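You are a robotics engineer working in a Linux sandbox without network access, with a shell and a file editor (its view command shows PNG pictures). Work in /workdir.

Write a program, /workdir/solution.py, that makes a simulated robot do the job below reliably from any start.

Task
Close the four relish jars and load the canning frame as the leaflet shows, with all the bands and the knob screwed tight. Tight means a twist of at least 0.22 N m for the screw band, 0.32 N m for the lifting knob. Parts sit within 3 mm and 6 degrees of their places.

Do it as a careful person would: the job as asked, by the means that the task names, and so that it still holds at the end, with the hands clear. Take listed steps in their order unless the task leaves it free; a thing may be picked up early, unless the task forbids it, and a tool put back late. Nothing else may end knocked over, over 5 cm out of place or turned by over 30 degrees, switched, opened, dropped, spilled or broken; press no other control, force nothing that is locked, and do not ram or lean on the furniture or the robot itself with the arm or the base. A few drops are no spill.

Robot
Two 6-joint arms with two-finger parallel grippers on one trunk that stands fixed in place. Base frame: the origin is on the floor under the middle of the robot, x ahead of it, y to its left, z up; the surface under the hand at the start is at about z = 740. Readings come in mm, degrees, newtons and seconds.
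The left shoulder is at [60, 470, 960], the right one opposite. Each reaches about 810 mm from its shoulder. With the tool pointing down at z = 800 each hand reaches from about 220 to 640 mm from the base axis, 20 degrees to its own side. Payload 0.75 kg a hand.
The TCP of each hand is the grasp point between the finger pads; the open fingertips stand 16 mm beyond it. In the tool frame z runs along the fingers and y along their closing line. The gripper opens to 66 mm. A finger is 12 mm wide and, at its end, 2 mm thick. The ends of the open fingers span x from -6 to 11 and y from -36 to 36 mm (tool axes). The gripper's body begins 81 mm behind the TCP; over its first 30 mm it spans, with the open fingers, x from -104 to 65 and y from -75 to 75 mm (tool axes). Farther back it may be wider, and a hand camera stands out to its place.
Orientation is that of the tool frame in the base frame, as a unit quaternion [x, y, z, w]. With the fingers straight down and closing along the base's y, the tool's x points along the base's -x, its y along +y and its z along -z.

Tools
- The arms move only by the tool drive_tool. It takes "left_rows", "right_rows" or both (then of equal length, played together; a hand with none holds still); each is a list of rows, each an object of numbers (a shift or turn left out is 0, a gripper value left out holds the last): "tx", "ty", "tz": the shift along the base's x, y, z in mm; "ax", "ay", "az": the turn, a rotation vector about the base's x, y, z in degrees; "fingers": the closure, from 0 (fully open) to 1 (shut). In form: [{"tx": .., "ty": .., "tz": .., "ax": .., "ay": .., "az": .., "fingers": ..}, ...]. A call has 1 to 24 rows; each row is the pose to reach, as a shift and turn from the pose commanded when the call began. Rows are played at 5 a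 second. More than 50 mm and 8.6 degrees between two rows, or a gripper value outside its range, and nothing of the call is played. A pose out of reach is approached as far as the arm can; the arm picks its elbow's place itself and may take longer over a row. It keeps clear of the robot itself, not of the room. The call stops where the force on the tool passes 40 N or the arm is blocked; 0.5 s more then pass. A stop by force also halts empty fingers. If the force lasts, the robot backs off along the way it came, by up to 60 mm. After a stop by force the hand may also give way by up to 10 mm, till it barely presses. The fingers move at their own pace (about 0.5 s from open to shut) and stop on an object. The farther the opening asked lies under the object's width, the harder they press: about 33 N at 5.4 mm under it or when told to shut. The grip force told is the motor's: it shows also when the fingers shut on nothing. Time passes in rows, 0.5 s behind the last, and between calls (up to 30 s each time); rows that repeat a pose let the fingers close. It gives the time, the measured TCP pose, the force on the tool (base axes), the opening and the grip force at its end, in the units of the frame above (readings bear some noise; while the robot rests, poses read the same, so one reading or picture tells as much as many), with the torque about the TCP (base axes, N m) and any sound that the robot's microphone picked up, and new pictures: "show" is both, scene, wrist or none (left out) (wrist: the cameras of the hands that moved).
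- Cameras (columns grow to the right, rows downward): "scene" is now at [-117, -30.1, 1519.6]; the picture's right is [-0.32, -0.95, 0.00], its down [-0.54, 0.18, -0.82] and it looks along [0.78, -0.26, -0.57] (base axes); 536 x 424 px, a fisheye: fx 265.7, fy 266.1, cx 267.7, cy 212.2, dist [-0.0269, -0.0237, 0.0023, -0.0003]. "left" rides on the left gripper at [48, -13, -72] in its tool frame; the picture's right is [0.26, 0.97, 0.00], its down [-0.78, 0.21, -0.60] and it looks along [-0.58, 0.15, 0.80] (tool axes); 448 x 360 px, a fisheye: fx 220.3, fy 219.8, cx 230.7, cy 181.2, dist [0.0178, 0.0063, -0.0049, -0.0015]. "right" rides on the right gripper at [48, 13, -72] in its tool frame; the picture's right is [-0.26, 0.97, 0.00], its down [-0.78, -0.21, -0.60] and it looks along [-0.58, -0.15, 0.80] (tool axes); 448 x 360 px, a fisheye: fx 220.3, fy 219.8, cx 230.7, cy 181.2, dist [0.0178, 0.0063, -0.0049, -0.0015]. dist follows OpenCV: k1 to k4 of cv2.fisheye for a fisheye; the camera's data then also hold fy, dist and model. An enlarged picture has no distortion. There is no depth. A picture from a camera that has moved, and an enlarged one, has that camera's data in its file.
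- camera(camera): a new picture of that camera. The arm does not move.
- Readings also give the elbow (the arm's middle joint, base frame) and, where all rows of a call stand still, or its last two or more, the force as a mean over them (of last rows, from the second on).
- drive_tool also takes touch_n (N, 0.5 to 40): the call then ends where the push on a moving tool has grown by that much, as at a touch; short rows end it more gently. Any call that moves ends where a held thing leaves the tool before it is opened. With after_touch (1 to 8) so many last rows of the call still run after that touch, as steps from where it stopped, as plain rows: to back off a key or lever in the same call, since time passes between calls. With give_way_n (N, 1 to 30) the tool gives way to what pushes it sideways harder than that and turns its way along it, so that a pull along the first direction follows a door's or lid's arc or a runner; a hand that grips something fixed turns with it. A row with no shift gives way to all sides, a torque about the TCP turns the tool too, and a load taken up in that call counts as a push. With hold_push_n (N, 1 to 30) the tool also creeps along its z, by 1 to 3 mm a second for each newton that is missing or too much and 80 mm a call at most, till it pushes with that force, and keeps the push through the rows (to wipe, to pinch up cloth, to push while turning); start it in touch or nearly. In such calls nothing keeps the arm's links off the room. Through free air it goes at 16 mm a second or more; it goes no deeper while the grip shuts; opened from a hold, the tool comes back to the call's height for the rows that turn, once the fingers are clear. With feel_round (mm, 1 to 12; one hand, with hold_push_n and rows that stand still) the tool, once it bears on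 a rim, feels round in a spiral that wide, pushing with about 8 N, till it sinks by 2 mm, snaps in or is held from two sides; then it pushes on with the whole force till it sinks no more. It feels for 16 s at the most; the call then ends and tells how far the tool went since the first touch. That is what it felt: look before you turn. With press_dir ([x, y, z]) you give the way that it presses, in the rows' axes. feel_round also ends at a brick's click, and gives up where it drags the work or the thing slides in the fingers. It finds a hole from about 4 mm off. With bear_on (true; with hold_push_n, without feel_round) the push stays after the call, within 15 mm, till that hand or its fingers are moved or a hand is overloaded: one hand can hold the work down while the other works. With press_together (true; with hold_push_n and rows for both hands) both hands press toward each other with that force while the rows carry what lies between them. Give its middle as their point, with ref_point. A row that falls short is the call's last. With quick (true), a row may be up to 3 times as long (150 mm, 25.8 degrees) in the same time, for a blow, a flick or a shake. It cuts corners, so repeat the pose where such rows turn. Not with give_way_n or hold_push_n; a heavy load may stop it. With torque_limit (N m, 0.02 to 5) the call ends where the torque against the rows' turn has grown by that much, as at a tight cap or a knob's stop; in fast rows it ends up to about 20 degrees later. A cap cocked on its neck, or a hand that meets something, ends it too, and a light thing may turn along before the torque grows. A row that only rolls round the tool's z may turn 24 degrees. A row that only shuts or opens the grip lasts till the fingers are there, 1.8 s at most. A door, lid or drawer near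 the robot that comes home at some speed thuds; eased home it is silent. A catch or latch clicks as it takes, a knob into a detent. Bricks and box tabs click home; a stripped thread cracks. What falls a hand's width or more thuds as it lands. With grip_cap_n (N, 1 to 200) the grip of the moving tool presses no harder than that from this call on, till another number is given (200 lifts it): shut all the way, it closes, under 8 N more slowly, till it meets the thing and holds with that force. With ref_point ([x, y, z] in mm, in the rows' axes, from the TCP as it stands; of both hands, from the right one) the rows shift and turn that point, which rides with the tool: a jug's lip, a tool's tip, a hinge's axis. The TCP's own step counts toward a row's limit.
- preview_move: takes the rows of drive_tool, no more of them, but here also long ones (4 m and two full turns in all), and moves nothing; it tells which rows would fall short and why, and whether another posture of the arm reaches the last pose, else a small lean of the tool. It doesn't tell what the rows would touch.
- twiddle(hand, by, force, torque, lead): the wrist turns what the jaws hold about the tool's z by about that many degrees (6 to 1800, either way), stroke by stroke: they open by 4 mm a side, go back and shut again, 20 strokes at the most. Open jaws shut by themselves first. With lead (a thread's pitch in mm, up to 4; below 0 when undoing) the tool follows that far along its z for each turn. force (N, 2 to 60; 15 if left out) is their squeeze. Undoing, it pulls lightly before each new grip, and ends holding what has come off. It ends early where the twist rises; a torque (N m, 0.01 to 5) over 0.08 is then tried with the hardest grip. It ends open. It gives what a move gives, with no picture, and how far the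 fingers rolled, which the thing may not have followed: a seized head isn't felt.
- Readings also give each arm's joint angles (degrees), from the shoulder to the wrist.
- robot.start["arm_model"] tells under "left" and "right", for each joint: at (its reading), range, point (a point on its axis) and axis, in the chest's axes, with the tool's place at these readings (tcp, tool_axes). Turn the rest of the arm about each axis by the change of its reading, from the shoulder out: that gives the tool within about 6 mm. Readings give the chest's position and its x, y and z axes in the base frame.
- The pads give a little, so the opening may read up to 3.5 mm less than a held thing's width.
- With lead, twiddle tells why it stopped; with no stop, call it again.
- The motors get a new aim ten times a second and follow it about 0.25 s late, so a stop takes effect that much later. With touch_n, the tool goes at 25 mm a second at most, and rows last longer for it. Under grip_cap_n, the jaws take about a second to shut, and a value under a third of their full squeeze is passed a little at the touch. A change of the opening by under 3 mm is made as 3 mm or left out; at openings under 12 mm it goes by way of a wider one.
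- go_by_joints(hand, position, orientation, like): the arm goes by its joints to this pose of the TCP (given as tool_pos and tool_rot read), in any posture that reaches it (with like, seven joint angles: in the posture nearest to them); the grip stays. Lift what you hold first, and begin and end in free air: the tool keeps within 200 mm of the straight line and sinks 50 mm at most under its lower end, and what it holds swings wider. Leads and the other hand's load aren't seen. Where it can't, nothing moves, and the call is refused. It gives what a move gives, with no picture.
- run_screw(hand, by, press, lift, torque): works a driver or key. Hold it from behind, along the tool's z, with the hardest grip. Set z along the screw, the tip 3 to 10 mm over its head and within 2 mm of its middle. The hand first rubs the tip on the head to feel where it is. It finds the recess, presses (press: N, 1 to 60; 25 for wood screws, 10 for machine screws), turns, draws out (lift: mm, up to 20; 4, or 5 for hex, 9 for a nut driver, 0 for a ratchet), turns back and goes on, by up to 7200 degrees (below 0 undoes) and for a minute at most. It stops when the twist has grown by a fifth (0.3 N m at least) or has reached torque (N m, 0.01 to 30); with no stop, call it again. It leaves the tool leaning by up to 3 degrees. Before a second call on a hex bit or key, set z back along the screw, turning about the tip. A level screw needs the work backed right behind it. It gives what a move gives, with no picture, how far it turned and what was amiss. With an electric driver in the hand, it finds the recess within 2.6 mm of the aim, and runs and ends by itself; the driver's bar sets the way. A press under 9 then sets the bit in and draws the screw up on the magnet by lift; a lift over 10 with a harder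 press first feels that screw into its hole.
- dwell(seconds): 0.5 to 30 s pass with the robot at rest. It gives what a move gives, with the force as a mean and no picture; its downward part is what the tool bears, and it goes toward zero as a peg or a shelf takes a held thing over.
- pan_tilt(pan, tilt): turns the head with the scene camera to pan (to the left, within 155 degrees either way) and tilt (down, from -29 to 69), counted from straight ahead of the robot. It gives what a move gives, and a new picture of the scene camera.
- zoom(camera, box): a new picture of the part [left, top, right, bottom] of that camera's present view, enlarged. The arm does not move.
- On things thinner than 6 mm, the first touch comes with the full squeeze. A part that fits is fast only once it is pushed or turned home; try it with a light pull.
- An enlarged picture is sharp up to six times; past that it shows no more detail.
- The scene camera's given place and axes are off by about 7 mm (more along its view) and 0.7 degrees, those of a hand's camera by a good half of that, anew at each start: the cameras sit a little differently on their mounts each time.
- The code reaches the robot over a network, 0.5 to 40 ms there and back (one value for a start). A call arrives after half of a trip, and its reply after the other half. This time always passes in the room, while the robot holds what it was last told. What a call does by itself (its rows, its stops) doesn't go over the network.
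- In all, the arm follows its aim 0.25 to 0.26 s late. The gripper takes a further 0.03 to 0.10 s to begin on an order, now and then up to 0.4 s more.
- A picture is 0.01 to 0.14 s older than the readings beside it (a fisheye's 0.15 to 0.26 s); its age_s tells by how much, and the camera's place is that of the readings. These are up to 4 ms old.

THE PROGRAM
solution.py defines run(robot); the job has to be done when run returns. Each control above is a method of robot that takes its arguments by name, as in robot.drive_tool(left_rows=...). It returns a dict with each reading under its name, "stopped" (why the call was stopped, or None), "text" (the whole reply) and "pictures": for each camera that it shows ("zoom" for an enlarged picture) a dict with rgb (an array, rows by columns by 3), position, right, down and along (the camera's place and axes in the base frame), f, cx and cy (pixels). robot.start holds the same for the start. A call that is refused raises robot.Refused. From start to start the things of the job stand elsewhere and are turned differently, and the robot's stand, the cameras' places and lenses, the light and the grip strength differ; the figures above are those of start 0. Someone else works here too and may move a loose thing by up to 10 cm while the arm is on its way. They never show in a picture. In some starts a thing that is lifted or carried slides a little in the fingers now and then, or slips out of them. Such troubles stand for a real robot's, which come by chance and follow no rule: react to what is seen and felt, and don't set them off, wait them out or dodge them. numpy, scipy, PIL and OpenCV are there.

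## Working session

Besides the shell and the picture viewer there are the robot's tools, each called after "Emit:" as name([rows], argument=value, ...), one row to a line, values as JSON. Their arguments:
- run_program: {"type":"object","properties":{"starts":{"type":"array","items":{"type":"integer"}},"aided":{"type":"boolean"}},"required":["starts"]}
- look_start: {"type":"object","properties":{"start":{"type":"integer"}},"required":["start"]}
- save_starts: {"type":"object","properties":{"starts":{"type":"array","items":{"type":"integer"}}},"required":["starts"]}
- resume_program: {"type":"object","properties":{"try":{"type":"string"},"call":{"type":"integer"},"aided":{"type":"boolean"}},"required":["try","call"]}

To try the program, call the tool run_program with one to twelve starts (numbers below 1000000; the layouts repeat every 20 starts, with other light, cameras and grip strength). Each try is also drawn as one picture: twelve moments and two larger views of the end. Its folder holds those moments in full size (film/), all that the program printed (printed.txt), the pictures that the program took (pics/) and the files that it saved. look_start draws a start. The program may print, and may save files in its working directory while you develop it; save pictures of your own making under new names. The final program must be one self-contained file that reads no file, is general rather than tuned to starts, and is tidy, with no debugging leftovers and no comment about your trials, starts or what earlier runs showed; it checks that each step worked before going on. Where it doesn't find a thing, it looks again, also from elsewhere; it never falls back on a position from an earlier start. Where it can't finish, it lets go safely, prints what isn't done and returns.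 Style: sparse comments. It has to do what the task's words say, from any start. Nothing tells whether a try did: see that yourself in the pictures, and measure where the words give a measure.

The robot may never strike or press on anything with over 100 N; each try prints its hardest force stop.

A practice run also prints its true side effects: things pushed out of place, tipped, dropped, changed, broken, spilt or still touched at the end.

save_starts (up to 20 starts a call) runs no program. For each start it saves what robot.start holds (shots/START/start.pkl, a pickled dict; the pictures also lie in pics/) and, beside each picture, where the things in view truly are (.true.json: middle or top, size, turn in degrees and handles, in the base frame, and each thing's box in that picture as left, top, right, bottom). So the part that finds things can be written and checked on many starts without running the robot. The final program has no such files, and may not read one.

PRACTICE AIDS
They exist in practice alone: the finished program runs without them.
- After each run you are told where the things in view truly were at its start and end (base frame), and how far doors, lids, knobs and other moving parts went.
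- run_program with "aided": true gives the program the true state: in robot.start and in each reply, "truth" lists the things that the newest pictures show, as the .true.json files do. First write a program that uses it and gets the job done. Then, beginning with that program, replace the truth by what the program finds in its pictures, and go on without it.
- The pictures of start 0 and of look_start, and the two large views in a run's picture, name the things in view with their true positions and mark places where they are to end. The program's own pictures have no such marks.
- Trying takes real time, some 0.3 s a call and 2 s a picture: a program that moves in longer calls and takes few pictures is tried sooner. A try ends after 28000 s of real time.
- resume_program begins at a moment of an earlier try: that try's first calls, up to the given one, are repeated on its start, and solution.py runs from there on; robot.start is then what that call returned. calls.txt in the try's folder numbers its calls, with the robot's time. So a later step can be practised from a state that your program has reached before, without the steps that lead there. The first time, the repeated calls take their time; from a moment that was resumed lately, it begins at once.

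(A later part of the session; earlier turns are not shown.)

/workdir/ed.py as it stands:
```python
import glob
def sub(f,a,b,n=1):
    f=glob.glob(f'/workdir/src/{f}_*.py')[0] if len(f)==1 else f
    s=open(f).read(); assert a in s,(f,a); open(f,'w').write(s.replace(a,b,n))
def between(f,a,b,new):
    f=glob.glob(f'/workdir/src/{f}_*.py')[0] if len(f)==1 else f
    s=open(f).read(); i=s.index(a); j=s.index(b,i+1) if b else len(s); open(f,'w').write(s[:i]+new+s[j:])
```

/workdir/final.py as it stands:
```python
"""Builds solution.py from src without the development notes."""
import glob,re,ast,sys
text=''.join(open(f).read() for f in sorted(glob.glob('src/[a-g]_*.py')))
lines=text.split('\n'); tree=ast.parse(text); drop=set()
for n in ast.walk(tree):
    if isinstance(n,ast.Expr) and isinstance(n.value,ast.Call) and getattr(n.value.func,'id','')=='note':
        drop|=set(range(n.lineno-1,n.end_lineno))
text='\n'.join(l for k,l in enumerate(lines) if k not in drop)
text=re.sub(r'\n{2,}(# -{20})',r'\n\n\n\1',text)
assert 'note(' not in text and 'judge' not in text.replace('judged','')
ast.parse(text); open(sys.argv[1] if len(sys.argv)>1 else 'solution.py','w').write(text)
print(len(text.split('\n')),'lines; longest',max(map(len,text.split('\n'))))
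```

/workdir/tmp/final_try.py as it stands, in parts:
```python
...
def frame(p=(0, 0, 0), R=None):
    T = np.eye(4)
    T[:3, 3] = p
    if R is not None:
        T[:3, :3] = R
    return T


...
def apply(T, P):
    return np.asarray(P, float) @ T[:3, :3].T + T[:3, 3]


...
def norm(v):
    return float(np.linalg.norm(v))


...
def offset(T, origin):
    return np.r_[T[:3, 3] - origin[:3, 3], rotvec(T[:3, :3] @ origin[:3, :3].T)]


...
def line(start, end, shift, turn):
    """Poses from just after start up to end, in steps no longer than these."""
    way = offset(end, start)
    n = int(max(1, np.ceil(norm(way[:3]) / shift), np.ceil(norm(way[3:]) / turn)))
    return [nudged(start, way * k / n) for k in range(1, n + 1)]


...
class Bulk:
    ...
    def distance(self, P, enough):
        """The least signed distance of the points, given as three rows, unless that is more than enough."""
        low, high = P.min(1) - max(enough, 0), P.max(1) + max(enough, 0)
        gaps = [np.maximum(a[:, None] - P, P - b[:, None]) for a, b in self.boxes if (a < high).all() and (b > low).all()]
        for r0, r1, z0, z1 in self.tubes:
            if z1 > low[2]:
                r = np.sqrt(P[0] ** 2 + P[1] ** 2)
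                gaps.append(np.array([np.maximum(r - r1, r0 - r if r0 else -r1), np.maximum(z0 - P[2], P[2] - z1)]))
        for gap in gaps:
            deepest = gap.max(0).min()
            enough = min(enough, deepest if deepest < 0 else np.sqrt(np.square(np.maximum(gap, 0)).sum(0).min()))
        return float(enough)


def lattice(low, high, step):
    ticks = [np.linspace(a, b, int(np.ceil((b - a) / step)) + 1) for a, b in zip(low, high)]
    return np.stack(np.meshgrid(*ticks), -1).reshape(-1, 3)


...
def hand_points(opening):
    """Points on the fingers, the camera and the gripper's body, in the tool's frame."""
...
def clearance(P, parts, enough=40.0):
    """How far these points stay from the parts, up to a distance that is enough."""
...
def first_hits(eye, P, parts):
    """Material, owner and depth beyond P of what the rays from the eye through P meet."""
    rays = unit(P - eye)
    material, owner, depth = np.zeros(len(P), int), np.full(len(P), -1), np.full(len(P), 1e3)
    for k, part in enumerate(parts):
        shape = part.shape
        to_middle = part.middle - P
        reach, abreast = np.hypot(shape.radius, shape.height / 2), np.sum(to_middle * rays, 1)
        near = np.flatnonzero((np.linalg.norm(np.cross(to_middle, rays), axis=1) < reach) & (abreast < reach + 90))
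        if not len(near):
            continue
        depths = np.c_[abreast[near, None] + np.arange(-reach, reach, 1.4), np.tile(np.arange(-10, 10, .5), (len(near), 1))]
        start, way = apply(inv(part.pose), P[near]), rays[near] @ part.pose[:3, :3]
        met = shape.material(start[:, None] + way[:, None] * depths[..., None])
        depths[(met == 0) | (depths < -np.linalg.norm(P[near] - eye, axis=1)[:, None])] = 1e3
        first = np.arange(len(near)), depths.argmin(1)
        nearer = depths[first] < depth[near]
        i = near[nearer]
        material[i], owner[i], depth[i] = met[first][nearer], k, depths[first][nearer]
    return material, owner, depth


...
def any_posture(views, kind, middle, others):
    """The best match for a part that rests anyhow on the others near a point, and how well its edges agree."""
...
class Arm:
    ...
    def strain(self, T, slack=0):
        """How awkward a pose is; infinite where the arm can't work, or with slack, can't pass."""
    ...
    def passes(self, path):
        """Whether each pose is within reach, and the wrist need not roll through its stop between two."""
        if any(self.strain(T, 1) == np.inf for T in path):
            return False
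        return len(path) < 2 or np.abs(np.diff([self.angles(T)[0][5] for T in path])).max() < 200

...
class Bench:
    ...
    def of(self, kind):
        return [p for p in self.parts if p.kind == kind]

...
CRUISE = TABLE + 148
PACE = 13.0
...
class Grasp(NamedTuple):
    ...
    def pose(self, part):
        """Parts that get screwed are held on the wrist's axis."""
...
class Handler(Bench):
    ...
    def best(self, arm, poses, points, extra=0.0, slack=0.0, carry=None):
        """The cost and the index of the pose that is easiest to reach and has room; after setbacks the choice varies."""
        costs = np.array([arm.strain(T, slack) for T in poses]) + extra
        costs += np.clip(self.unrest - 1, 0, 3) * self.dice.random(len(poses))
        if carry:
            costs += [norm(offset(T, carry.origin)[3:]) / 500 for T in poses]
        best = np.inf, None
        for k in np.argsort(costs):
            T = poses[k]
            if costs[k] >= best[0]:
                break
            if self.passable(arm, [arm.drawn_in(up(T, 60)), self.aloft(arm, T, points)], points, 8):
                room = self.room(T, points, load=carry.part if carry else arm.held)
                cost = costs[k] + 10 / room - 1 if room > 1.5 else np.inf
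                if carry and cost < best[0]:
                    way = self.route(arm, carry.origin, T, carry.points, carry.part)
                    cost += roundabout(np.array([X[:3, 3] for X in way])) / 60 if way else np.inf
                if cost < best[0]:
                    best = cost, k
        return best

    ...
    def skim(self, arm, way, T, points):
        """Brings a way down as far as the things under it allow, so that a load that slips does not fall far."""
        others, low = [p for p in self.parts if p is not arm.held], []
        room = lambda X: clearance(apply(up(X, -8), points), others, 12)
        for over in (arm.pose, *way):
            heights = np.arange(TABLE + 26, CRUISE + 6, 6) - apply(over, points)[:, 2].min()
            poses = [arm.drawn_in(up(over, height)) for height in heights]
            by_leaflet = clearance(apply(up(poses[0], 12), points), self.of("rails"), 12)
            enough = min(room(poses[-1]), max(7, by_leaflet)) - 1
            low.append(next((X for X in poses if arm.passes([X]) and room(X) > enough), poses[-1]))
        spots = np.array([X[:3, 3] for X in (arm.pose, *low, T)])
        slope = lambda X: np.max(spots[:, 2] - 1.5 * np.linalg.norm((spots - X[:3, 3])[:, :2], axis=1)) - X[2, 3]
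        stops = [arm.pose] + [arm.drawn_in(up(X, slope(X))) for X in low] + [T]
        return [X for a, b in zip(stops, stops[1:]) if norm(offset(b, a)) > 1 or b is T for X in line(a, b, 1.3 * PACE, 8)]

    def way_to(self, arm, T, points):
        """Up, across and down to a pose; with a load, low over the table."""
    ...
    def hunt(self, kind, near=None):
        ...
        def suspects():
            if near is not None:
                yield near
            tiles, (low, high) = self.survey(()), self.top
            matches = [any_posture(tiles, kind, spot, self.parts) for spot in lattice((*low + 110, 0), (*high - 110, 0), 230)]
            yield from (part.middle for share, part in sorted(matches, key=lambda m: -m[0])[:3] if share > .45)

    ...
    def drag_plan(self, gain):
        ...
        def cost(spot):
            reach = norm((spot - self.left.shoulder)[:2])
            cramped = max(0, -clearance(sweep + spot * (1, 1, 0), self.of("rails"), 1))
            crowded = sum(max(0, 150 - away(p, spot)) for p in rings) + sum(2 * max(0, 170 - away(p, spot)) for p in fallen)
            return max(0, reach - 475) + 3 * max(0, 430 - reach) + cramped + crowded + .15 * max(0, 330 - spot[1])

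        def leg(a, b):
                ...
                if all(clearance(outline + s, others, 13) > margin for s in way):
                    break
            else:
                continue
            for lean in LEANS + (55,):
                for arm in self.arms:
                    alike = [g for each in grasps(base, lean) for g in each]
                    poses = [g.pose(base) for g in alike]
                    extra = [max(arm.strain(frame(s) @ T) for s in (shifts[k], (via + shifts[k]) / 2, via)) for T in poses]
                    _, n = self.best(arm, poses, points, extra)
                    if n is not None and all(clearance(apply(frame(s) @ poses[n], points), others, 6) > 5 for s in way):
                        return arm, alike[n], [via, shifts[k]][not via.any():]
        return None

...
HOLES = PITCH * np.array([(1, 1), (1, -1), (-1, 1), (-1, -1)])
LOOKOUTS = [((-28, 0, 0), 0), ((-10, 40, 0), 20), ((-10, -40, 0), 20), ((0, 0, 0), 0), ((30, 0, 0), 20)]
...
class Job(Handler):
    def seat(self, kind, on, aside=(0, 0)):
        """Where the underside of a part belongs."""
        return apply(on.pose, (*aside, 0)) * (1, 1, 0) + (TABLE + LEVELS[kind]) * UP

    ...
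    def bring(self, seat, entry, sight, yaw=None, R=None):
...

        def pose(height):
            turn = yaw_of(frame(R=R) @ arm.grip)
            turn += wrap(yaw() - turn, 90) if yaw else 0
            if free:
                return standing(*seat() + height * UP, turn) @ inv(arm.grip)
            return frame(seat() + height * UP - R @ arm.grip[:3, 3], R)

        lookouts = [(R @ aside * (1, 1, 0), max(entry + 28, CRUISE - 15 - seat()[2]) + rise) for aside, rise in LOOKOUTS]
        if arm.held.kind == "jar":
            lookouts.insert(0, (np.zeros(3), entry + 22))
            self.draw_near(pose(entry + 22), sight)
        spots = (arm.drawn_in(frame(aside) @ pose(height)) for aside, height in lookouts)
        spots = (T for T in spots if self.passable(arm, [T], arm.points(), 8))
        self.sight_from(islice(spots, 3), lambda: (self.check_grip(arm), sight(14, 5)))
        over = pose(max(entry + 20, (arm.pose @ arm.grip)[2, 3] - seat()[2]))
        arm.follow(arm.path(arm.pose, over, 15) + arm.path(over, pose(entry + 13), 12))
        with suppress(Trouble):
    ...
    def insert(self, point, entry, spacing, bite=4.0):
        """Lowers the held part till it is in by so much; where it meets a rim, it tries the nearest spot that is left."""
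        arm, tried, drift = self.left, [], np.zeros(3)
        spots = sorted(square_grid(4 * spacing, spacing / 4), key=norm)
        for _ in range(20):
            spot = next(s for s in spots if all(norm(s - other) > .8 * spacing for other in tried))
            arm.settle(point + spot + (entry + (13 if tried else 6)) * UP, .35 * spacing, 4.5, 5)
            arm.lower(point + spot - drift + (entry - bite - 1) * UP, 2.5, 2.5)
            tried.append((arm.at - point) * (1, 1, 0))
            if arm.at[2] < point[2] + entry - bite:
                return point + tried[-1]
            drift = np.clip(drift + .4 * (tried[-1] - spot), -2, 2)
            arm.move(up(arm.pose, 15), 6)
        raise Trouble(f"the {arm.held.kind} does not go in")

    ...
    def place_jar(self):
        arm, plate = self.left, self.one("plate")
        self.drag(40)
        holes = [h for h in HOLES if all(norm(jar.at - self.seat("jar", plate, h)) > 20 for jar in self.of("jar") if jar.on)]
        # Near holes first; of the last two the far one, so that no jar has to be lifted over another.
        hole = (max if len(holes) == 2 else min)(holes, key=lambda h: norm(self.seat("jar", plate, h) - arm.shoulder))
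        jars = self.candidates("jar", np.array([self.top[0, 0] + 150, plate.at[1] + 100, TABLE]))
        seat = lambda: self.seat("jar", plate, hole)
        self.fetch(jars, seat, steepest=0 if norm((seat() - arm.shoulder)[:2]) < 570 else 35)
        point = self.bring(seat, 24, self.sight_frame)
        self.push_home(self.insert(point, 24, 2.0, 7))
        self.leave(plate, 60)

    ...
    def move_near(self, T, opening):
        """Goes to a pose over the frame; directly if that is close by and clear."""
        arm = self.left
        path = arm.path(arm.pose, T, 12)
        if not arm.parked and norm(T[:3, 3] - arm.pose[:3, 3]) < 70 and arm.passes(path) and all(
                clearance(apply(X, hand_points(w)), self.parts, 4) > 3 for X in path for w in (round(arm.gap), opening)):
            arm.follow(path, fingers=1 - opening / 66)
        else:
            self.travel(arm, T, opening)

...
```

```bash
cd /workdir && cat > tmp/ed86.py <<'EOF'
from ed import *
sub('b','''        gaps = [np.maximum(a[:, None] - P, P - b[:, None]) for a, b in self.boxes if (a < high).all() and (b > low).all()]
''','''        gaps = [np.maximum(a[:, None] - P, P - b[:, None]) for a, b in self.boxes
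                if (a < high).all() and (b > low).all()]
''')
sub('c','''        depths = np.c_[abreast[near, None] + np.arange(-reach, reach, 1.4), np.tile(np.arange(-10, 10, .5), (len(near), 1))]
''','''        depths = np.c_[abreast[near, None] + np.arange(-reach, reach, 1.4),
                       np.tile(np.arange(-10, 10, .5), (len(near), 1))]
''')
sub('f','"""The cost and the index of the pose that is easiest to reach and has room; after setbacks the choice varies."""','"""Cost and index of the pose that is easiest to reach and has room; after setbacks the choice varies."""')
sub('f','''        return [X for a, b in zip(stops, stops[1:]) if norm(offset(b, a)) > 1 or b is T for X in line(a, b, 1.3 * PACE, 8)]
''','''        return [X for a, b in zip(stops, stops[1:]) if norm(offset(b, a)) > 1 or b is T
                for X in line(a, b, 1.3 * PACE, 8)]
''')
sub('f','''            matches = [any_posture(tiles, kind, spot, self.parts) for spot in lattice((*low + 110, 0), (*high - 110, 0), 230)]
''','''            spots = lattice((*low + 110, 0), (*high - 110, 0), 230)
            matches = [any_posture(tiles, kind, spot, self.parts) for spot in spots]
''')
sub('f','''            crowded = sum(max(0, 150 - away(p, spot)) for p in rings) + sum(2 * max(0, 170 - away(p, spot)) for p in fallen)
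''','''            crowded = sum(max(0, 150 - away(p, spot)) for p in rings)
            crowded += sum(2 * max(0, 170 - away(p, spot)) for p in fallen)
''')
sub('f','''                    extra = [max(arm.strain(frame(s) @ T) for s in (shifts[k], (via + shifts[k]) / 2, via)) for T in poses]
''','''                    stops = shifts[k], (via + shifts[k]) / 2, via
                    extra = [max(arm.strain(frame(s) @ T) for s in stops) for T in poses]
''')
sub('g','''        lookouts = [(R @ aside * (1, 1, 0), max(entry + 28, CRUISE - 15 - seat()[2]) + rise) for aside, rise in LOOKOUTS]
''','''        clear = max(entry + 28, CRUISE - 15 - seat()[2])
        lookouts = [(R @ aside * (1, 1, 0), clear + rise) for aside, rise in LOOKOUTS]
''')
sub('g','"""Lowers the held part till it is in by so much; where it meets a rim, it tries the nearest spot that is left."""','"""Lowers the held part till it is in by so much; where it meets a rim, it tries the nearest spot left."""')
sub('g','''        holes = [h for h in HOLES if all(norm(jar.at - self.seat("jar", plate, h)) > 20 for jar in self.of("jar") if jar.on)]
''','''        seated = [jar for jar in self.of("jar") if jar.on]
        holes = [h for h in HOLES if all(norm(jar.at - self.seat("jar", plate, h)) > 20 for jar in seated)]
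''')
sub('g','''        if not arm.parked and norm(T[:3, 3] - arm.pose[:3, 3]) < 70 and arm.passes(path) and all(
                clearance(apply(X, hand_points(w)), self.parts, 4) > 3 for X in path for w in (round(arm.gap), opening)):
''','''        hands = (apply(X, hand_points(width)) for X in path for width in (round(arm.gap), opening))
        close_by = not arm.parked and norm(T[:3, 3] - arm.pose[:3, 3]) < 70
        if close_by and arm.passes(path) and all(clearance(P, self.parts, 4) > 3 for P in hands):
''')
EOF
PYTHONPATH=. python tmp/ed86.py && python final.py tmp/final_try.py && python lint.py tmp/final_try.py | grep -v '^C' ; export OMP_NUM_THREADS=1; (Q=1 python dev/mock.py 1 3 > tmp/m1.txt 2>&1 & Q=1 python dev/mock.py 8 14 > tmp/m2.txt 2>&1; wait); cat tmp/m1.txt tmp/m2.txt
```

```text
2424 lines; longest 120
unused local camera {'q'}
unused const GROUND
undefined set()
1 [425.  19.] 72s sw480,420,570,560,400,500 sw480,420,570,560,400,500 DRAGr30>713 p45 DRAGl40>610 j0 j10 j30 j25 DRAGl20>471 r0 r0 r0 r0 rL15 r0 rR10 rL30 r0 lR15 l20 lR15 l20 lR15 l25 lR20 l20 bR20 b20 bR15 b25 bR20 b25 bR15 b20 cR15 cL30 c10 kR40 kL10 k0 [510. 331.]
3 [425. 100.] 63s sw480,420,570,560,400,500 sw480,420,570,560,400,500 DRAGl40>683 p35 DRAGl35>543 j0 j0 j10 DRAGl0>475 jL45 j0 DRAGl0>470 r0 r0 r0 rL20 r0 lR20 l20 lR20 l20 lR20 l20 lR20 l20 bR20 b20 bR20 b20 bR20 b20 bR20 b20 cR25 cL30 c10 kR35 kL10 k0 [528. 429.]
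8 [425.  -4.] 76s sw480,420,570,560,400,500 sw480,420,570,560,400,500 DRAGr30>708 p40 DRAGl40>564 j0 j0 j15 DRAGl10>467 jL35 j0 r0 r0 rL10 r0 rL15 r0 rR15 rL20 r0 lR15 l20 lR15 l20 lR15 l20 lR15 l20 bR15 b20 bR25 b15 bR15 b20 bR15 b20 cR15 cL30 c10 kR15 kL20 k0 [507. 336.]
14 [324.  -3.] 38s sw480,420,470,410,400,500 sw480,420,470,560,400,500 DRAGr0>660 p25 DRAGl30>471 j0 j0 j0 j0 DRAGl0>435 r0 r0 rL10 r0 rR10 r0 lR0 l10 lR0 l10 lR0 l10 lR0 l10 bR0 b10 bR0 b10 bR0 b10 bR0 b10 cR15 c10 kR10 k0 [471. 328.]
```

```bash
cd /workdir && python final.py && python -m py_compile solution.py && cp solution.py tmp/final_083.py && cp -r src tmp/src_083 && md5sum solution.py; ls runs | tail -3; df -h /workdir | tail -1
```

```text
2424 lines; longest 120
d33659e5624923486034bcd04bc4afd9  solution.py
082_start182
082_start188
082_start197
/dev/vda        252G   11G   71G  13% /
```

Emit:
run_program(starts=[200,201,202,203,204,205,206,207,208,209,210,211], aided=false)

```text
start 200: the program ran to its end; ended at 2243 s after 1782 calls; force stops 0; side effects: none; picture: runs/083_start200/film.png
truly, at the start (base frame, mm): canning frame base middle [576.0, -3.0, 799.0], turned -94.0 degrees; jar spacer plate middle [566.0, 228.0, 765.0], turned 8.0 degrees; corn relish jar middle [646.0, 394.0, 778.0], turned 3.0 degrees; sealing ring middle [405.0, 196.0, 746.0], turned -91.0 degrees; jar lid middle [409.0, -175.0, 746.0], turned -101.0 degrees; corn relish jar middle [524.0, 381.0, 778.0], turned -29.0 degrees; sealing ring middle [401.0, 89.0, 747.0], turned -90.0 degrees; jar lid middle [419.0, -286.0, 746.0], turned -86.0 degrees; corn relish jar middle [420.0, 412.0, 778.0], turned -178.0 degrees; sealing ring middle [429.0, -4.0, 750.0], turned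 -94.0 degrees; jar lid middle [654.0, -450.0, 746.0], turned 117.0 degrees; corn relish jar middle [729.0, 354.0, 778.0], turned 92.0 degrees; sealing ring middle [407.0, -88.0, 746.0], turned -92.0 degrees; jar lid middle [399.0, -519.0, 746.0], turned -151.0 degrees; hold-down cross middle [618.0, -231.0, 749.0], turned -93.0 degrees; screw band middle [499.0, -150.0, 749.0], turned 108.0 degrees
truly, at the end (base frame, mm): canning frame base middle [490.0, 335.0, 799.0], turned -100.0 degrees; jar spacer plate middle [489.0, 335.0, 771.0], turned -10.0 degrees; corn relish jar middle [521.0, 287.0, 784.0], turned 153.0 degrees; sealing ring middle [442.0, 304.0, 820.0], turned 81.0 degrees; jar lid middle [442.0, 303.0, 822.0], turned 57.0 degrees; corn relish jar middle [457.0, 383.0, 784.0], turned 128.0 degrees; sealing ring middle [458.0, 383.0, 820.0], turned 58.0 degrees; jar lid middle [457.0, 383.0, 822.0], turned 137.0 degrees; corn relish jar middle [442.0, 303.0, 784.0], turned -6.0 degrees; sealing ring middle [521.0, 287.0, 820.0], turned 86.0 degrees; jar lid middle [521.0, 287.0, 822.0], turned -25.0 degrees; corn relish jar middle [537.0, 367.0, 784.0], turned -118.0 degrees; sealing ring middle [537.0, 367.0, 820.0], turned 119.0 degrees; jar lid middle [537.0, 367.0, 822.0], turned 170.0 degrees; hold-down cross middle [490.0, 335.0, 839.0], turned -101.0 degrees; screw band middle [442.0, 303.0, 821.0], turned 177.0 degrees
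The frame is loaded; bands and knob are tight.

start 201: the program ran to its end; ended at 2462 s after 1907 calls; force stops 0; side effects: none; picture: runs/083_start201/film.png
truly, at the start (base frame, mm): canning frame base middle [569.0, -65.0, 799.0], turned 173.0 degrees; jar spacer plate middle [606.0, 143.0, 765.0], turned -91.0 degrees; corn relish jar middle [685.0, 301.0, 778.0], turned 83.0 degrees; sealing ring middle [453.0, 145.0, 746.0], turned -110.0 degrees; jar lid middle [406.0, -210.0, 746.0], turned 161.0 degrees; corn relish jar middle [556.0, 288.0, 778.0], turned 78.0 degrees; sealing ring middle [404.0, 22.0, 748.0], turned -88.0 degrees; jar lid middle [602.0, -497.0, 746.0], turned 77.0 degrees; corn relish jar middle [557.0, 378.0, 778.0], turned 162.0 degrees; sealing ring middle [419.0, -42.0, 750.0], turned -90.0 degrees; jar lid middle [404.0, -369.0, 746.0], turned -84.0 degrees; corn relish jar middle [461.0, 252.0, 778.0], turned 85.0 degrees; sealing ring middle [426.0, -136.0, 747.0], turned -87.0 degrees; jar lid middle [474.0, -460.0, 746.0], turned -26.0 degrees; hold-down cross middle [628.0, -252.0, 749.0], turned -96.0 degrees; screw band middle [508.0, -225.0, 749.0], turned 78.0 degrees
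truly, at the end (base frame, mm): canning frame base middle [507.0, 334.0, 799.0], turned 162.0 degrees; jar spacer plate middle [507.0, 334.0, 771.0], turned -108.0 degrees; corn relish jar middle [560.0, 361.0, 784.0], turned 13.0 degrees; sealing ring middle [481.0, 386.0, 820.0], turned 47.0 degrees; jar lid middle [481.0, 386.0, 822.0], turned -16.0 degrees; corn relish jar middle [456.0, 307.0, 784.0], turned -150.0 degrees; sealing ring middle [560.0, 360.0, 820.0], turned -1.0 degrees; jar lid middle [456.0, 307.0, 822.0], turned -109.0 degrees; corn relish jar middle [534.0, 281.0, 784.0], turned -35.0 degrees; sealing ring middle [533.0, 281.0, 820.0], turned 146.0 degrees; jar lid middle [560.0, 360.0, 822.0], turned 174.0 degrees; corn relish jar middle [481.0, 386.0, 784.0], turned -126.0 degrees; sealing ring middle [456.0, 307.0, 820.0], turned -54.0 degrees; jar lid middle [533.0, 281.0, 822.0], turned -151.0 degrees; hold-down cross middle [507.0, 334.0, 839.0], turned -108.0 degrees; screw band middle [481.0, 386.0, 821.0], turned 167.0 degrees
Setback: the jar does not go down.
The frame is loaded; bands and knob are tight.

start 202: the program ran to its end; ended at 2263 s after 1749 calls; force stops 0; side effects: none; picture: runs/083_start202/film.png
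truly, at the start (base frame, mm): canning frame base middle [556.0, -20.0, 799.0], turned -95.0 degrees; jar spacer plate middle [578.0, 177.0, 765.0], turned -83.0 degrees; corn relish jar middle [726.0, 339.0, 778.0], turned 140.0 degrees; sealing ring middle [430.0, 224.0, 742.0], turned -100.0 degrees; jar lid middle [405.0, -494.0, 746.0], turned -99.0 degrees; corn relish jar middle [495.0, 443.0, 778.0], turned 149.0 degrees; sealing ring middle [425.0, 87.0, 750.0], turned -90.0 degrees; jar lid middle [526.0, -505.0, 746.0], turned 17.0 degrees; corn relish jar middle [603.0, 322.0, 778.0], turned -8.0 degrees; sealing ring middle [425.0, 9.0, 750.0], turned -90.0 degrees; jar lid middle [439.0, -377.0, 746.0], turned 67.0 degrees; corn relish jar middle [417.0, 334.0, 778.0], turned -170.0 degrees; sealing ring middle [423.0, -66.0, 750.0], turned -84.0 degrees; jar lid middle [490.0, -254.0, 746.0], turned 4.0 degrees; hold-down cross middle [630.0, -230.0, 749.0], turned -90.0 degrees; screw band middle [403.0, -171.0, 749.0], turned -19.0 degrees
truly, at the end (base frame, mm): canning frame base middle [516.0, 380.0, 799.0], turned -90.0 degrees; jar spacer plate middle [516.0, 381.0, 771.0], turned -90.0 degrees; corn relish jar middle [557.0, 421.0, 784.0], turned -15.0 degrees; sealing ring middle [475.0, 422.0, 820.0], turned 81.0 degrees; jar lid middle [474.0, 341.0, 822.0], turned 165.0 degrees; corn relish jar middle [557.0, 339.0, 784.0], turned 76.0 degrees; sealing ring middle [557.0, 340.0, 820.0], turned 50.0 degrees; jar lid middle [557.0, 421.0, 822.0], turned -52.0 degrees; corn relish jar middle [474.0, 340.0, 784.0], turned 164.0 degrees; sealing ring middle [474.0, 340.0, 820.0], turned 29.0 degrees; jar lid middle [557.0, 339.0,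 822.0], turned -25.0 degrees; corn relish jar middle [475.0, 422.0, 784.0], turned 4.0 degrees; sealing ring middle [557.0, 420.0, 820.0], turned -171.0 degrees; jar lid middle [475.0, 422.0, 822.0], turned -133.0 degrees; hold-down cross middle [516.0, 380.0, 839.0], turned -90.0 degrees; screw band middle [475.0, 422.0, 821.0], turned 97.0 degrees
The frame is loaded; bands and knob are tight.

start 203: the program ran to its end; ended at 2229 s after 1795 calls; force stops 1, the hardest at 40 N; side effects: none; picture: runs/083_start203/film.png
truly, at the start (base frame, mm): canning frame base middle [614.0, 28.0, 799.0], turned -91.0 degrees; jar spacer plate middle [605.0, 242.0, 765.0], turned -96.0 degrees; corn relish jar middle [742.0, 272.0, 778.0], turned 84.0 degrees; sealing ring middle [422.0, 270.0, 742.0], turned -91.0 degrees; jar lid middle [412.0, -107.0, 746.0], turned -50.0 degrees; corn relish jar middle [523.0, 504.0, 778.0], turned 55.0 degrees; sealing ring middle [430.0, 163.0, 750.0], turned -90.0 degrees; jar lid middle [410.0, -211.0, 746.0], turned -44.0 degrees; corn relish jar middle [631.0, 431.0, 778.0], turned 70.0 degrees; sealing ring middle [463.0, 65.0, 742.0], turned -94.0 degrees; jar lid middle [425.0, -310.0, 746.0], turned 161.0 degrees; corn relish jar middle [428.0, 436.0, 778.0], turned -165.0 degrees; sealing ring middle [425.0, -22.0, 750.0], turned -86.0 degrees; jar lid middle [629.0, -325.0, 746.0], turned 93.0 degrees; hold-down cross middle [621.0, -144.0, 749.0], turned -89.0 degrees; screw band middle [497.0, -114.0, 749.0], turned 76.0 degrees
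truly, at the end (base frame, mm): canning frame base middle [523.0, 413.0, 799.0], turned -94.0 degrees; jar spacer plate middle [523.0, 413.0, 771.0], turned -93.0 degrees; corn relish jar middle [566.0, 451.0, 784.0], turned -19.0 degrees; sealing ring middle [485.0, 458.0, 820.0], turned 88.0 degrees; jar lid middle [485.0, 458.0, 822.0], turned 135.0 degrees; corn relish jar middle [479.0, 375.0, 784.0], turned -154.0 degrees; sealing ring middle [563.0, 369.0, 820.0], turned 144.0 degrees; jar lid middle [562.0, 370.0, 822.0], turned 177.0 degrees; corn relish jar middle [563.0, 369.0, 784.0], turned -133.0 degrees; sealing ring middle [479.0, 375.0, 820.0], turned 22.0 degrees; jar lid middle [480.0, 375.0, 822.0], turned 1.0 degrees; corn relish jar middle [485.0, 457.0, 784.0], turned 2.0 degrees; sealing ring middle [567.0, 451.0, 820.0], turned 114.0 degrees; jar lid middle [566.0, 452.0, 822.0], turned -24.0 degrees; hold-down cross middle [524.0, 413.0, 839.0], turned -3.0 degrees; screw band middle [485.0, 457.0, 821.0], turned 140.0 degrees
Setback: the plate is not where it was.
Setback: stopped in row 1 (left hand): the force on the tool passed its limit at 40 N (the readings are from after the stop); the commanded pose is now the measured one.
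The frame is loaded; bands and knob are tight.

start 204: the program ran to its end; ended at 2257 s after 1836 calls; force stops 0; side effects: none; picture: runs/083_start204/film.png
truly, at the start (base frame, mm): canning frame base middle [605.0, 70.0, 799.0], turned -90.0 degrees; jar spacer plate middle [578.0, 262.0, 765.0], turned -95.0 degrees; corn relish jar middle [752.0, 353.0, 778.0], turned 116.0 degrees; sealing ring middle [426.0, 260.0, 750.0], turned -101.0 degrees; jar lid middle [705.0, -297.0, 746.0], turned 180.0 degrees; corn relish jar middle [673.0, 523.0, 778.0], turned -173.0 degrees; sealing ring middle [404.0, 183.0, 748.0], turned -87.0 degrees; jar lid middle [496.0, -141.0, 746.0], turned 95.0 degrees; corn relish jar middle [439.0, 446.0, 778.0], turned 119.0 degrees; sealing ring middle [422.0, 94.0, 750.0], turned -88.0 degrees; jar lid middle [418.0, -388.0, 746.0], turned 93.0 degrees; corn relish jar middle [554.0, 450.0, 778.0], turned -135.0 degrees; sealing ring middle [425.0, 31.0, 750.0], turned -90.0 degrees; jar lid middle [415.0, -218.0, 746.0], turned -95.0 degrees; hold-down cross middle [620.0, -116.0, 749.0], turned -89.0 degrees; screw band middle [616.0, -323.0, 749.0], turned -36.0 degrees
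truly, at the end (base frame, mm): canning frame base middle [528.0, 412.0, 799.0], turned -120.0 degrees; jar spacer plate middle [527.0, 412.0, 771.0], turned -120.0 degrees; corn relish jar middle [584.0, 428.0, 784.0], turned -63.0 degrees; sealing ring middle [514.0, 468.0, 820.0], turned -21.0 degrees; jar lid middle [542.0, 356.0, 822.0], turned 11.0 degrees; corn relish jar middle [542.0, 356.0, 784.0], turned -68.0 degrees; sealing ring middle [471.0, 398.0, 820.0], turned 25.0 degrees; jar lid middle [513.0, 469.0, 822.0], turned -72.0 degrees; corn relish jar middle [514.0, 468.0, 784.0], turned -160.0 degrees; sealing ring middle [542.0, 356.0, 820.0], turned 50.0 degrees; jar lid middle [584.0, 428.0, 822.0], turned 160.0 degrees; corn relish jar middle [472.0, 398.0, 784.0], turned -8.0 degrees; sealing ring middle [584.0, 428.0, 820.0], turned 38.0 degrees; jar lid middle [472.0, 398.0, 822.0], turned 177.0 degrees; hold-down cross middle [528.0, 412.0, 839.0], turned -30.0 degrees; screw band middle [584.0, 428.0, 821.0], turned 40.0 degrees
Setback: the base is not where it was.
Setback: the fingers missed the ring.
The frame is loaded; bands and knob are tight.

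start 205: the program ran to its end; ended at 2184 s after 1785 calls; force stops 0; side effects: none; picture: runs/083_start205/film.png
truly, at the start (base frame, mm): canning frame base middle [577.0, 134.0, 799.0], turned -98.0 degrees; jar spacer plate middle [595.0, 333.0, 765.0], turned -93.0 degrees; corn relish jar middle [641.0, 476.0, 778.0], turned 145.0 degrees; sealing ring middle [426.0, 301.0, 750.0], turned -91.0 degrees; jar lid middle [595.0, -231.0, 746.0], turned -33.0 degrees; corn relish jar middle [609.0, 600.0, 778.0], turned 152.0 degrees; sealing ring middle [427.0, 223.0, 750.0], turned -89.0 degrees; jar lid middle [411.0, -31.0, 746.0], turned -126.0 degrees; corn relish jar middle [429.0, 390.0, 778.0], turned -114.0 degrees; sealing ring middle [423.0, 158.0, 750.0], turned -93.0 degrees; jar lid middle [597.0, -331.0, 746.0], turned 40.0 degrees; corn relish jar middle [542.0, 483.0, 778.0], turned -174.0 degrees; sealing ring middle [404.0, 77.0, 748.0], turned -93.0 degrees; jar lid middle [412.0, -176.0, 746.0], turned 177.0 degrees; hold-down cross middle [626.0, -102.0, 749.0], turned -93.0 degrees; screw band middle [498.0, -18.0, 749.0], turned 79.0 degrees
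truly, at the end (base frame, mm): canning frame base middle [529.0, 437.0, 799.0], turned -95.0 degrees; jar spacer plate middle [528.0, 438.0, 771.0], turned -95.0 degrees; corn relish jar middle [566.0, 394.0, 784.0], turned 168.0 degrees; sealing ring middle [491.0, 482.0, 820.0], turned 30.0 degrees; jar lid middle [566.0, 394.0, 822.0], turned 116.0 degrees; corn relish jar middle [572.0, 475.0, 784.0], turned -88.0 degrees; sealing ring middle [483.0, 401.0, 820.0], turned -4.0 degrees; jar lid middle [491.0, 483.0, 822.0], turned 11.0 degrees; corn relish jar middle [483.0, 401.0, 784.0], turned 28.0 degrees; sealing ring middle [566.0, 394.0, 820.0], turned 14.0 degrees; jar lid middle [572.0, 475.0, 822.0], turned -134.0 degrees; corn relish jar middle [491.0, 482.0, 784.0], turned -98.0 degrees; jar lid middle [483.0, 401.0, 822.0], turned -35.0 degrees; hold-down cross middle [528.0, 437.0, 839.0], turned -6.0 degrees; screw band middle [491.0, 482.0, 821.0], turned 93.0 degrees; screw band middle [483.0, 401.0, 821.0], turned 166.0 degrees
The frame is loaded; bands and knob are tight.

start 206: the program ran to its end; ended at 2188 s after 1739 calls; force stops 0; side effects: none; picture: runs/083_start206/film.png
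truly, at the start (base frame, mm): canning frame base middle [555.0, 20.0, 799.0], turned -90.0 degrees; jar spacer plate middle [544.0, 227.0, 765.0], turned 175.0 degrees; corn relish jar middle [636.0, 394.0, 778.0], turned -29.0 degrees; sealing ring middle [390.0, 213.0, 750.0], turned -89.0 degrees; jar lid middle [388.0, -134.0, 746.0], turned -91.0 degrees; corn relish jar middle [477.0, 398.0, 778.0], turned 1.0 degrees; sealing ring middle [375.0, 125.0, 750.0], turned -82.0 degrees; jar lid middle [362.0, -239.0, 746.0], turned -165.0 degrees; corn relish jar middle [411.0, 490.0, 778.0], turned 105.0 degrees; sealing ring middle [373.0, 51.0, 750.0], turned -86.0 degrees; jar lid middle [510.0, -285.0, 746.0], turned -144.0 degrees; corn relish jar middle [393.0, 302.0, 778.0], turned 44.0 degrees; sealing ring middle [370.0, -25.0, 750.0], turned -91.0 degrees; jar lid middle [401.0, -463.0, 746.0], turned -76.0 degrees; hold-down cross middle [575.0, -162.0, 749.0], turned -92.0 degrees; screw band middle [455.0, -115.0, 749.0], turned 90.0 degrees
truly, at the end (base frame, mm): canning frame base middle [504.0, 370.0, 799.0], turned -87.0 degrees; jar spacer plate middle [504.0, 371.0, 771.0], turned -177.0 degrees; corn relish jar middle [543.0, 413.0, 784.0], turned 169.0 degrees; sealing ring middle [465.0, 327.0, 820.0], turned 79.0 degrees; jar lid middle [466.0, 326.0, 822.0], turned 72.0 degrees; corn relish jar middle [461.0, 410.0, 784.0], turned 146.0 degrees; sealing ring middle [543.0, 413.0, 820.0], turned 72.0 degrees; jar lid middle [543.0, 413.0, 822.0], turned 18.0 degrees; corn relish jar middle [548.0, 332.0, 784.0], turned -103.0 degrees; jar lid middle [461.0, 410.0, 822.0], turned 42.0 degrees; corn relish jar middle [466.0, 327.0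, 784.0], turned -169.0 degrees; jar lid middle [547.0, 332.0, 822.0], turned 147.0 degrees; hold-down cross middle [504.0, 370.0, 839.0], turned 3.0 degrees; screw band middle [466.0, 327.0, 821.0], turned 162.0 degrees; screw band middle [543.0, 413.0, 821.0], turned -138.0 degrees; screw band middle [461.0, 410.0, 821.0], turned -81.0 degrees
The frame is loaded; bands and knob are tight.

start 207: the program ran to its end; ended at 2505 s after 2020 calls; force stops 1, the hardest at 40 N; side effects: none; picture: runs/083_start207/film.png
truly, at the start (base frame, mm): canning frame base middle [582.0, 68.0, 799.0], turned -109.0 degrees; jar spacer plate middle [612.0, 299.0, 765.0], turned -87.0 degrees; corn relish jar middle [737.0, 431.0, 778.0], turned -175.0 degrees; sealing ring middle [439.0, 318.0, 742.0], turned -87.0 degrees; jar lid middle [395.0, -87.0, 746.0], turned 64.0 degrees; corn relish jar middle [437.0, 517.0, 778.0], turned 26.0 degrees; sealing ring middle [447.0, 227.0, 748.0], turned -88.0 degrees; jar lid middle [492.0, -294.0, 746.0], turned 84.0 degrees; corn relish jar middle [442.0, 405.0, 778.0], turned 39.0 degrees; sealing ring middle [408.0, 110.0, 749.0], turned -87.0 degrees; jar lid middle [420.0, -264.0, 746.0], turned -74.0 degrees; corn relish jar middle [679.0, 532.0, 778.0], turned -92.0 degrees; sealing ring middle [403.0, 6.0, 746.0], turned -95.0 degrees; jar lid middle [443.0, -389.0, 746.0], turned -91.0 degrees; hold-down cross middle [628.0, -132.0, 749.0], turned -85.0 degrees; screw band middle [723.0, -309.0, 749.0], turned 158.0 degrees
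truly, at the end (base frame, mm): canning frame base middle [518.0, 448.0, 799.0], turned -112.0 degrees; jar spacer plate middle [518.0, 449.0, 771.0], turned -112.0 degrees; corn relish jar middle [541.0, 395.0, 784.0], turned -39.0 degrees; sealing ring middle [541.0, 396.0, 820.0], turned 58.0 degrees; jar lid middle [541.0, 396.0, 822.0], turned -109.0 degrees; corn relish jar middle [464.0, 427.0, 784.0], turned 161.0 degrees; sealing ring middle [464.0, 427.0, 820.0], turned 31.0 degrees; jar lid middle [496.0, 502.0, 822.0], turned -58.0 degrees; corn relish jar middle [496.0, 503.0, 784.0], turned -175.0 degrees; sealing ring middle [496.0, 502.0, 820.0], turned 147.0 degrees; jar lid middle [464.0, 427.0, 822.0], turned 108.0 degrees; corn relish jar middle [571.0, 471.0, 784.0], turned -62.0 degrees; sealing ring middle [572.0, 471.0, 820.0], turned -41.0 degrees; jar lid middle [571.0, 471.0, 822.0], turned 91.0 degrees; hold-down cross middle [519.0, 449.0, 839.0], turned -22.0 degrees; screw band middle [496.0, 503.0, 821.0], turned -78.0 degrees
Setback: stopped in row 7 (left hand): the held thing left the tool; the commanded pose is now the measured one.
Setback: the jar does not go down.
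Setback: the lid does not sit as it should.
The frame is loaded; bands and knob are tight.

start 208: the program ran to its end; ended at 2410 s after 1919 calls; force stops 0; side effects: none; picture: runs/083_start208/film.png
truly, at the start (base frame, mm): canning frame base middle [591.0, -68.0, 799.0], turned -86.0 degrees; jar spacer plate middle [576.0, 154.0, 765.0], turned -79.0 degrees; corn relish jar middle [487.0, 307.0, 778.0], turned 37.0 degrees; sealing ring middle [424.0, 157.0, 747.0], turned -89.0 degrees; jar lid middle [430.0, -292.0, 746.0], turned -80.0 degrees; corn relish jar middle [636.0, 338.0, 778.0], turned -53.0 degrees; sealing ring middle [427.0, 46.0, 750.0], turned -94.0 degrees; jar lid middle [485.0, -410.0, 746.0], turned 166.0 degrees; corn relish jar middle [733.0, 304.0, 778.0], turned 26.0 degrees; sealing ring middle [425.0, -41.0, 750.0], turned -90.0 degrees; jar lid middle [393.0, -395.0, 746.0], turned 54.0 degrees; corn relish jar middle [400.0, 301.0, 778.0], turned -172.0 degrees; sealing ring middle [405.0, -137.0, 746.0], turned -91.0 degrees; jar lid middle [619.0, -577.0, 746.0], turned -69.0 degrees; hold-down cross middle [624.0, -258.0, 749.0], turned -83.0 degrees; screw band middle [503.0, -221.0, 749.0], turned 94.0 degrees
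truly, at the end (base frame, mm): canning frame base middle [506.0, 325.0, 799.0], turned -90.0 degrees; jar spacer plate middle [506.0, 325.0, 771.0], turned -180.0 degrees; corn relish jar middle [466.0, 367.0, 784.0], turned -172.0 degrees; sealing ring middle [465.0, 285.0, 820.0], turned 82.0 degrees; jar lid middle [465.0, 285.0, 822.0], turned 132.0 degrees; corn relish jar middle [547.0, 284.0, 784.0], turned 30.0 degrees; sealing ring middle [547.0, 284.0, 820.0], turned 91.0 degrees; jar lid middle [465.0, 367.0, 822.0], turned 24.0 degrees; corn relish jar middle [547.0, 367.0, 784.0], turned -109.0 degrees; sealing ring middle [466.0, 367.0, 820.0], turned 28.0 degrees; jar lid middle [547.0, 285.0, 822.0], turned -58.0 degrees; corn relish jar middle [465.0, 285.0, 784.0], turned 24.0 degrees; sealing ring middle [547.0, 367.0, 820.0], turned 89.0 degrees; jar lid middle [547.0, 367.0, 822.0], turned 145.0 degrees; hold-down cross middle [507.0, 324.0, 839.0], turned -91.0 degrees; screw band middle [465.0, 285.0, 821.0], turned 167.0 degrees
Setback: the fingers missed the ring.
The frame is loaded; bands and knob are tight.

start 209: the program ran to its end; ended at 2415 s after 1932 calls; force stops 0; side effects: none; picture: runs/083_start209/film.png
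truly, at the start (base frame, mm): canning frame base middle [584.0, -16.0, 799.0], turned -95.0 degrees; jar spacer plate middle [607.0, 175.0, 765.0], turned -89.0 degrees; corn relish jar middle [701.0, 411.0, 778.0], turned -49.0 degrees; sealing ring middle [442.0, 209.0, 746.0], turned -91.0 degrees; jar lid middle [430.0, -381.0, 746.0], turned -112.0 degrees; corn relish jar middle [460.0, 327.0, 778.0], turned -12.0 degrees; sealing ring middle [447.0, 82.0, 748.0], turned -92.0 degrees; jar lid middle [413.0, -300.0, 746.0], turned 52.0 degrees; corn relish jar middle [471.0, 440.0, 778.0], turned -162.0 degrees; sealing ring middle [424.0, 15.0, 750.0], turned -85.0 degrees; jar lid middle [718.0, -506.0, 746.0], turned 117.0 degrees; corn relish jar middle [585.0, 425.0, 778.0], turned -91.0 degrees; sealing ring middle [425.0, -52.0, 750.0], turned -93.0 degrees; jar lid middle [598.0, -494.0, 746.0], turned 34.0 degrees; hold-down cross middle [631.0, -220.0, 749.0], turned -91.0 degrees; screw band middle [414.0, -168.0, 749.0], turned 52.0 degrees
truly, at the end (base frame, mm): canning frame base middle [509.0, 355.0, 799.0], turned -98.0 degrees; jar spacer plate middle [509.0, 356.0, 771.0], turned -98.0 degrees; corn relish jar middle [555.0, 391.0, 784.0], turned 91.0 degrees; sealing ring middle [555.0, 391.0, 820.0], turned 103.0 degrees; jar lid middle [474.0, 401.0, 822.0], turned -9.0 degrees; corn relish jar middle [474.0, 401.0, 784.0], turned 100.0 degrees; sealing ring middle [474.0, 401.0, 820.0], turned -33.0 degrees; jar lid middle [555.0, 391.0, 822.0], turned -161.0 degrees; corn relish jar middle [461.0, 320.0, 784.0], turned -21.0 degrees; sealing ring middle [544.0, 309.0, 820.0], turned 31.0 degrees; jar lid middle [461.0, 320.0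, 822.0], turned -49.0 degrees; corn relish jar middle [544.0, 309.0, 784.0], turned -130.0 degrees; sealing ring middle [461.0, 321.0, 820.0], turned 93.0 degrees; jar lid middle [544.0, 309.0, 822.0], turned -116.0 degrees; hold-down cross middle [509.0, 355.0, 839.0], turned -98.0 degrees; screw band middle [555.0, 391.0, 821.0], turned 148.0 degrees
The frame is loaded; bands and knob are tight.

start 210: the program ran to its end; ended at 2223 s after 1771 calls; force stops 1, the hardest at 40 N; side effects: none; picture: runs/083_start210/film.png
truly, at the start (base frame, mm): canning frame base middle [602.0, 86.0, 799.0], turned -97.0 degrees; jar spacer plate middle [597.0, 297.0, 765.0], turned -85.0 degrees; corn relish jar middle [653.0, 525.0, 778.0], turned -162.0 degrees; sealing ring middle [425.0, 265.0, 750.0], turned -90.0 degrees; jar lid middle [413.0, -45.0, 746.0], turned -108.0 degrees; corn relish jar middle [418.0, 443.0, 778.0], turned -24.0 degrees; sealing ring middle [423.0, 200.0, 750.0], turned -83.0 degrees; jar lid middle [714.0, -253.0, 746.0], turned 87.0 degrees; corn relish jar middle [551.0, 439.0, 778.0], turned 64.0 degrees; sealing ring middle [419.0, 123.0, 750.0], turned -88.0 degrees; jar lid middle [402.0, -279.0, 746.0], turned 154.0 degrees; corn relish jar middle [452.0, 335.0, 778.0], turned 9.0 degrees; sealing ring middle [406.0, 53.0, 748.0], turned -85.0 degrees; jar lid middle [636.0, -337.0, 746.0], turned 162.0 degrees; hold-down cross middle [637.0, -106.0, 749.0], turned -92.0 degrees; screw band middle [486.0, -72.0, 749.0], turned 88.0 degrees
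truly, at the end (base frame, mm): canning frame base middle [528.0, 417.0, 799.0], turned -91.0 degrees; jar spacer plate middle [527.0, 417.0, 771.0], turned -90.0 degrees; corn relish jar middle [568.0, 458.0, 784.0], turned 4.0 degrees; sealing ring middle [569.0, 375.0, 820.0], turned 47.0 degrees; jar lid middle [569.0, 375.0, 822.0], turned 83.0 degrees; corn relish jar middle [569.0, 375.0, 784.0], turned 120.0 degrees; sealing ring middle [487.0, 460.0, 820.0], turned -68.0 degrees; jar lid middle [487.0, 460.0, 822.0], turned -67.0 degrees; corn relish jar middle [486.0, 376.0, 784.0], turned -87.0 degrees; sealing ring middle [486.0, 376.0, 820.0], turned 178.0 degrees; jar lid middle [486.0, 376.0, 822.0], turned 33.0 degrees; corn relish jar middle [487.0, 459.0, 784.0], turned 164.0 degrees; sealing ring middle [568.0, 458.0, 820.0], turned 144.0 degrees; jar lid middle [568.0, 458.0, 822.0], turned 42.0 degrees; hold-down cross middle [528.0, 417.0, 839.0], turned -90.0 degrees; screw band middle [569.0, 375.0, 821.0], turned -173.0 degrees
The frame is loaded; bands and knob are tight.

start 211: the program ran to its end; ended at 2307 s after 1764 calls; force stops 0; side effects: none; picture: runs/083_start211/film.png
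truly, at the start (base frame, mm): canning frame base middle [497.0, -33.0, 799.0], turned -91.0 degrees; jar spacer plate middle [494.0, 204.0, 765.0], turned -98.0 degrees; corn relish jar middle [599.0, 361.0, 778.0], turned 7.0 degrees; sealing ring middle [346.0, 191.0, 746.0], turned -85.0 degrees; jar lid middle [351.0, -257.0, 746.0], turned 1.0 degrees; corn relish jar middle [512.0, 387.0, 778.0], turned 40.0 degrees; sealing ring middle [305.0, 79.0, 748.0], turned -85.0 degrees; jar lid middle [308.0, -166.0, 746.0], turned 59.0 degrees; corn relish jar middle [349.0, 320.0, 778.0], turned 98.0 degrees; sealing ring middle [325.0, 2.0, 750.0], turned -92.0 degrees; jar lid middle [326.0, -511.0, 746.0], turned -37.0 degrees; corn relish jar middle [372.0, 407.0, 778.0], turned -90.0 degrees; sealing ring middle [302.0, -81.0, 747.0], turned -92.0 degrees; jar lid middle [540.0, -452.0, 746.0], turned -59.0 degrees; hold-down cross middle [530.0, -230.0, 749.0], turned -90.0 degrees; screw band middle [309.0, -384.0, 749.0], turned 157.0 degrees
truly, at the end (base frame, mm): canning frame base middle [478.0, 355.0, 799.0], turned -100.0 degrees; jar spacer plate middle [477.0, 355.0, 771.0], turned -100.0 degrees; corn relish jar middle [526.0, 388.0, 784.0], turned -97.0 degrees; sealing ring middle [445.0, 403.0, 820.0], turned 48.0 degrees; jar lid middle [511.0, 308.0, 822.0], turned -173.0 degrees; corn relish jar middle [511.0, 307.0, 784.0], turned -160.0 degrees; sealing ring middle [511.0, 308.0, 820.0], turned 128.0 degrees; jar lid middle [445.0, 403.0, 822.0], turned -109.0 degrees; corn relish jar middle [445.0, 403.0, 784.0], turned -114.0 degrees; jar lid middle [525.0, 388.0, 822.0], turned -152.0 degrees; corn relish jar middle [429.0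, 322.0, 784.0], turned 74.0 degrees; jar lid middle [429.0, 322.0, 822.0], turned 151.0 degrees; hold-down cross middle [478.0, 354.0, 839.0], turned -10.0 degrees; screw band middle [429.0, 322.0, 821.0], turned -103.0 degrees; screw band middle [511.0, 307.0, 821.0], turned -89.0 degrees; screw band middle [445.0, 403.0, 821.0], turned -168.0 degrees
Setback: stopped in row 4 (left hand): the held thing left the tool; the commanded pose is now the measured one.
Setback: stopped in row 20 (left hand): the held thing left the tool; the commanded pose is now the measured one.
Setback: stopped in row 22 (left hand): the held thing left the tool; the commanded pose is now the measured one.
Setback: stopped in row 1 (left hand): the held thing left the tool; the commanded pose is now the measured one.
The frame is loaded; bands and knob are tight.
```

```bash
cd /workdir && ls runs/083_start200 runs/083_start200/film | head -40 && python -c "
from PIL import Image
print(Image.open('runs/083_start200/film.png').size)
import glob
for f in sorted(glob.glob('runs/083_start200/film/*')): print(f, Image.open(f).size if f.endswith(('png','jpg')) else '')
"; sed -n '1500,1506p' runs/083_start200/calls.txt | cut -c1-400
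```

```text
runs/083_start200:
calls.txt
film
film.png
pics
printed.txt
solution.py

runs/083_start200/film:
00_0s.png
01_74s.png
02_139s.png
03_219s.png
04_338s.png
05_516s.png
06_837s.png
07_1030s.png
08_1265s.png
09_1556s.png
10_1914s.png
11_2243s.png
(1280, 1000)
runs/083_start200/film/00_0s.png (640, 400)
runs/083_start200/film/01_74s.png (640, 400)
runs/083_start200/film/02_139s.png (640, 400)
runs/083_start200/film/03_219s.png (640, 400)
runs/083_start200/film/04_338s.png (640, 400)
runs/083_start200/film/05_516s.png (640, 400)
runs/083_start200/film/06_837s.png (640, 400)
runs/083_start200/film/07_1030s.png (640, 400)
runs/083_start200/film/08_1265s.png (640, 400)
runs/083_start200/film/09_1556s.png (640, 400)
runs/083_start200/film/10_1914s.png (640, 400)
runs/083_start200/film/11_2243s.png (640, 400)
1500 1836.6 s drive_tool
1501 1837.8 s drive_tool
1502 1839.1 s drive_tool
1503 1855.8 s drive_tool
1504 1855.8 s zoom
1505 1857.4 s drive_tool
1506 1857.4 s zoom
```

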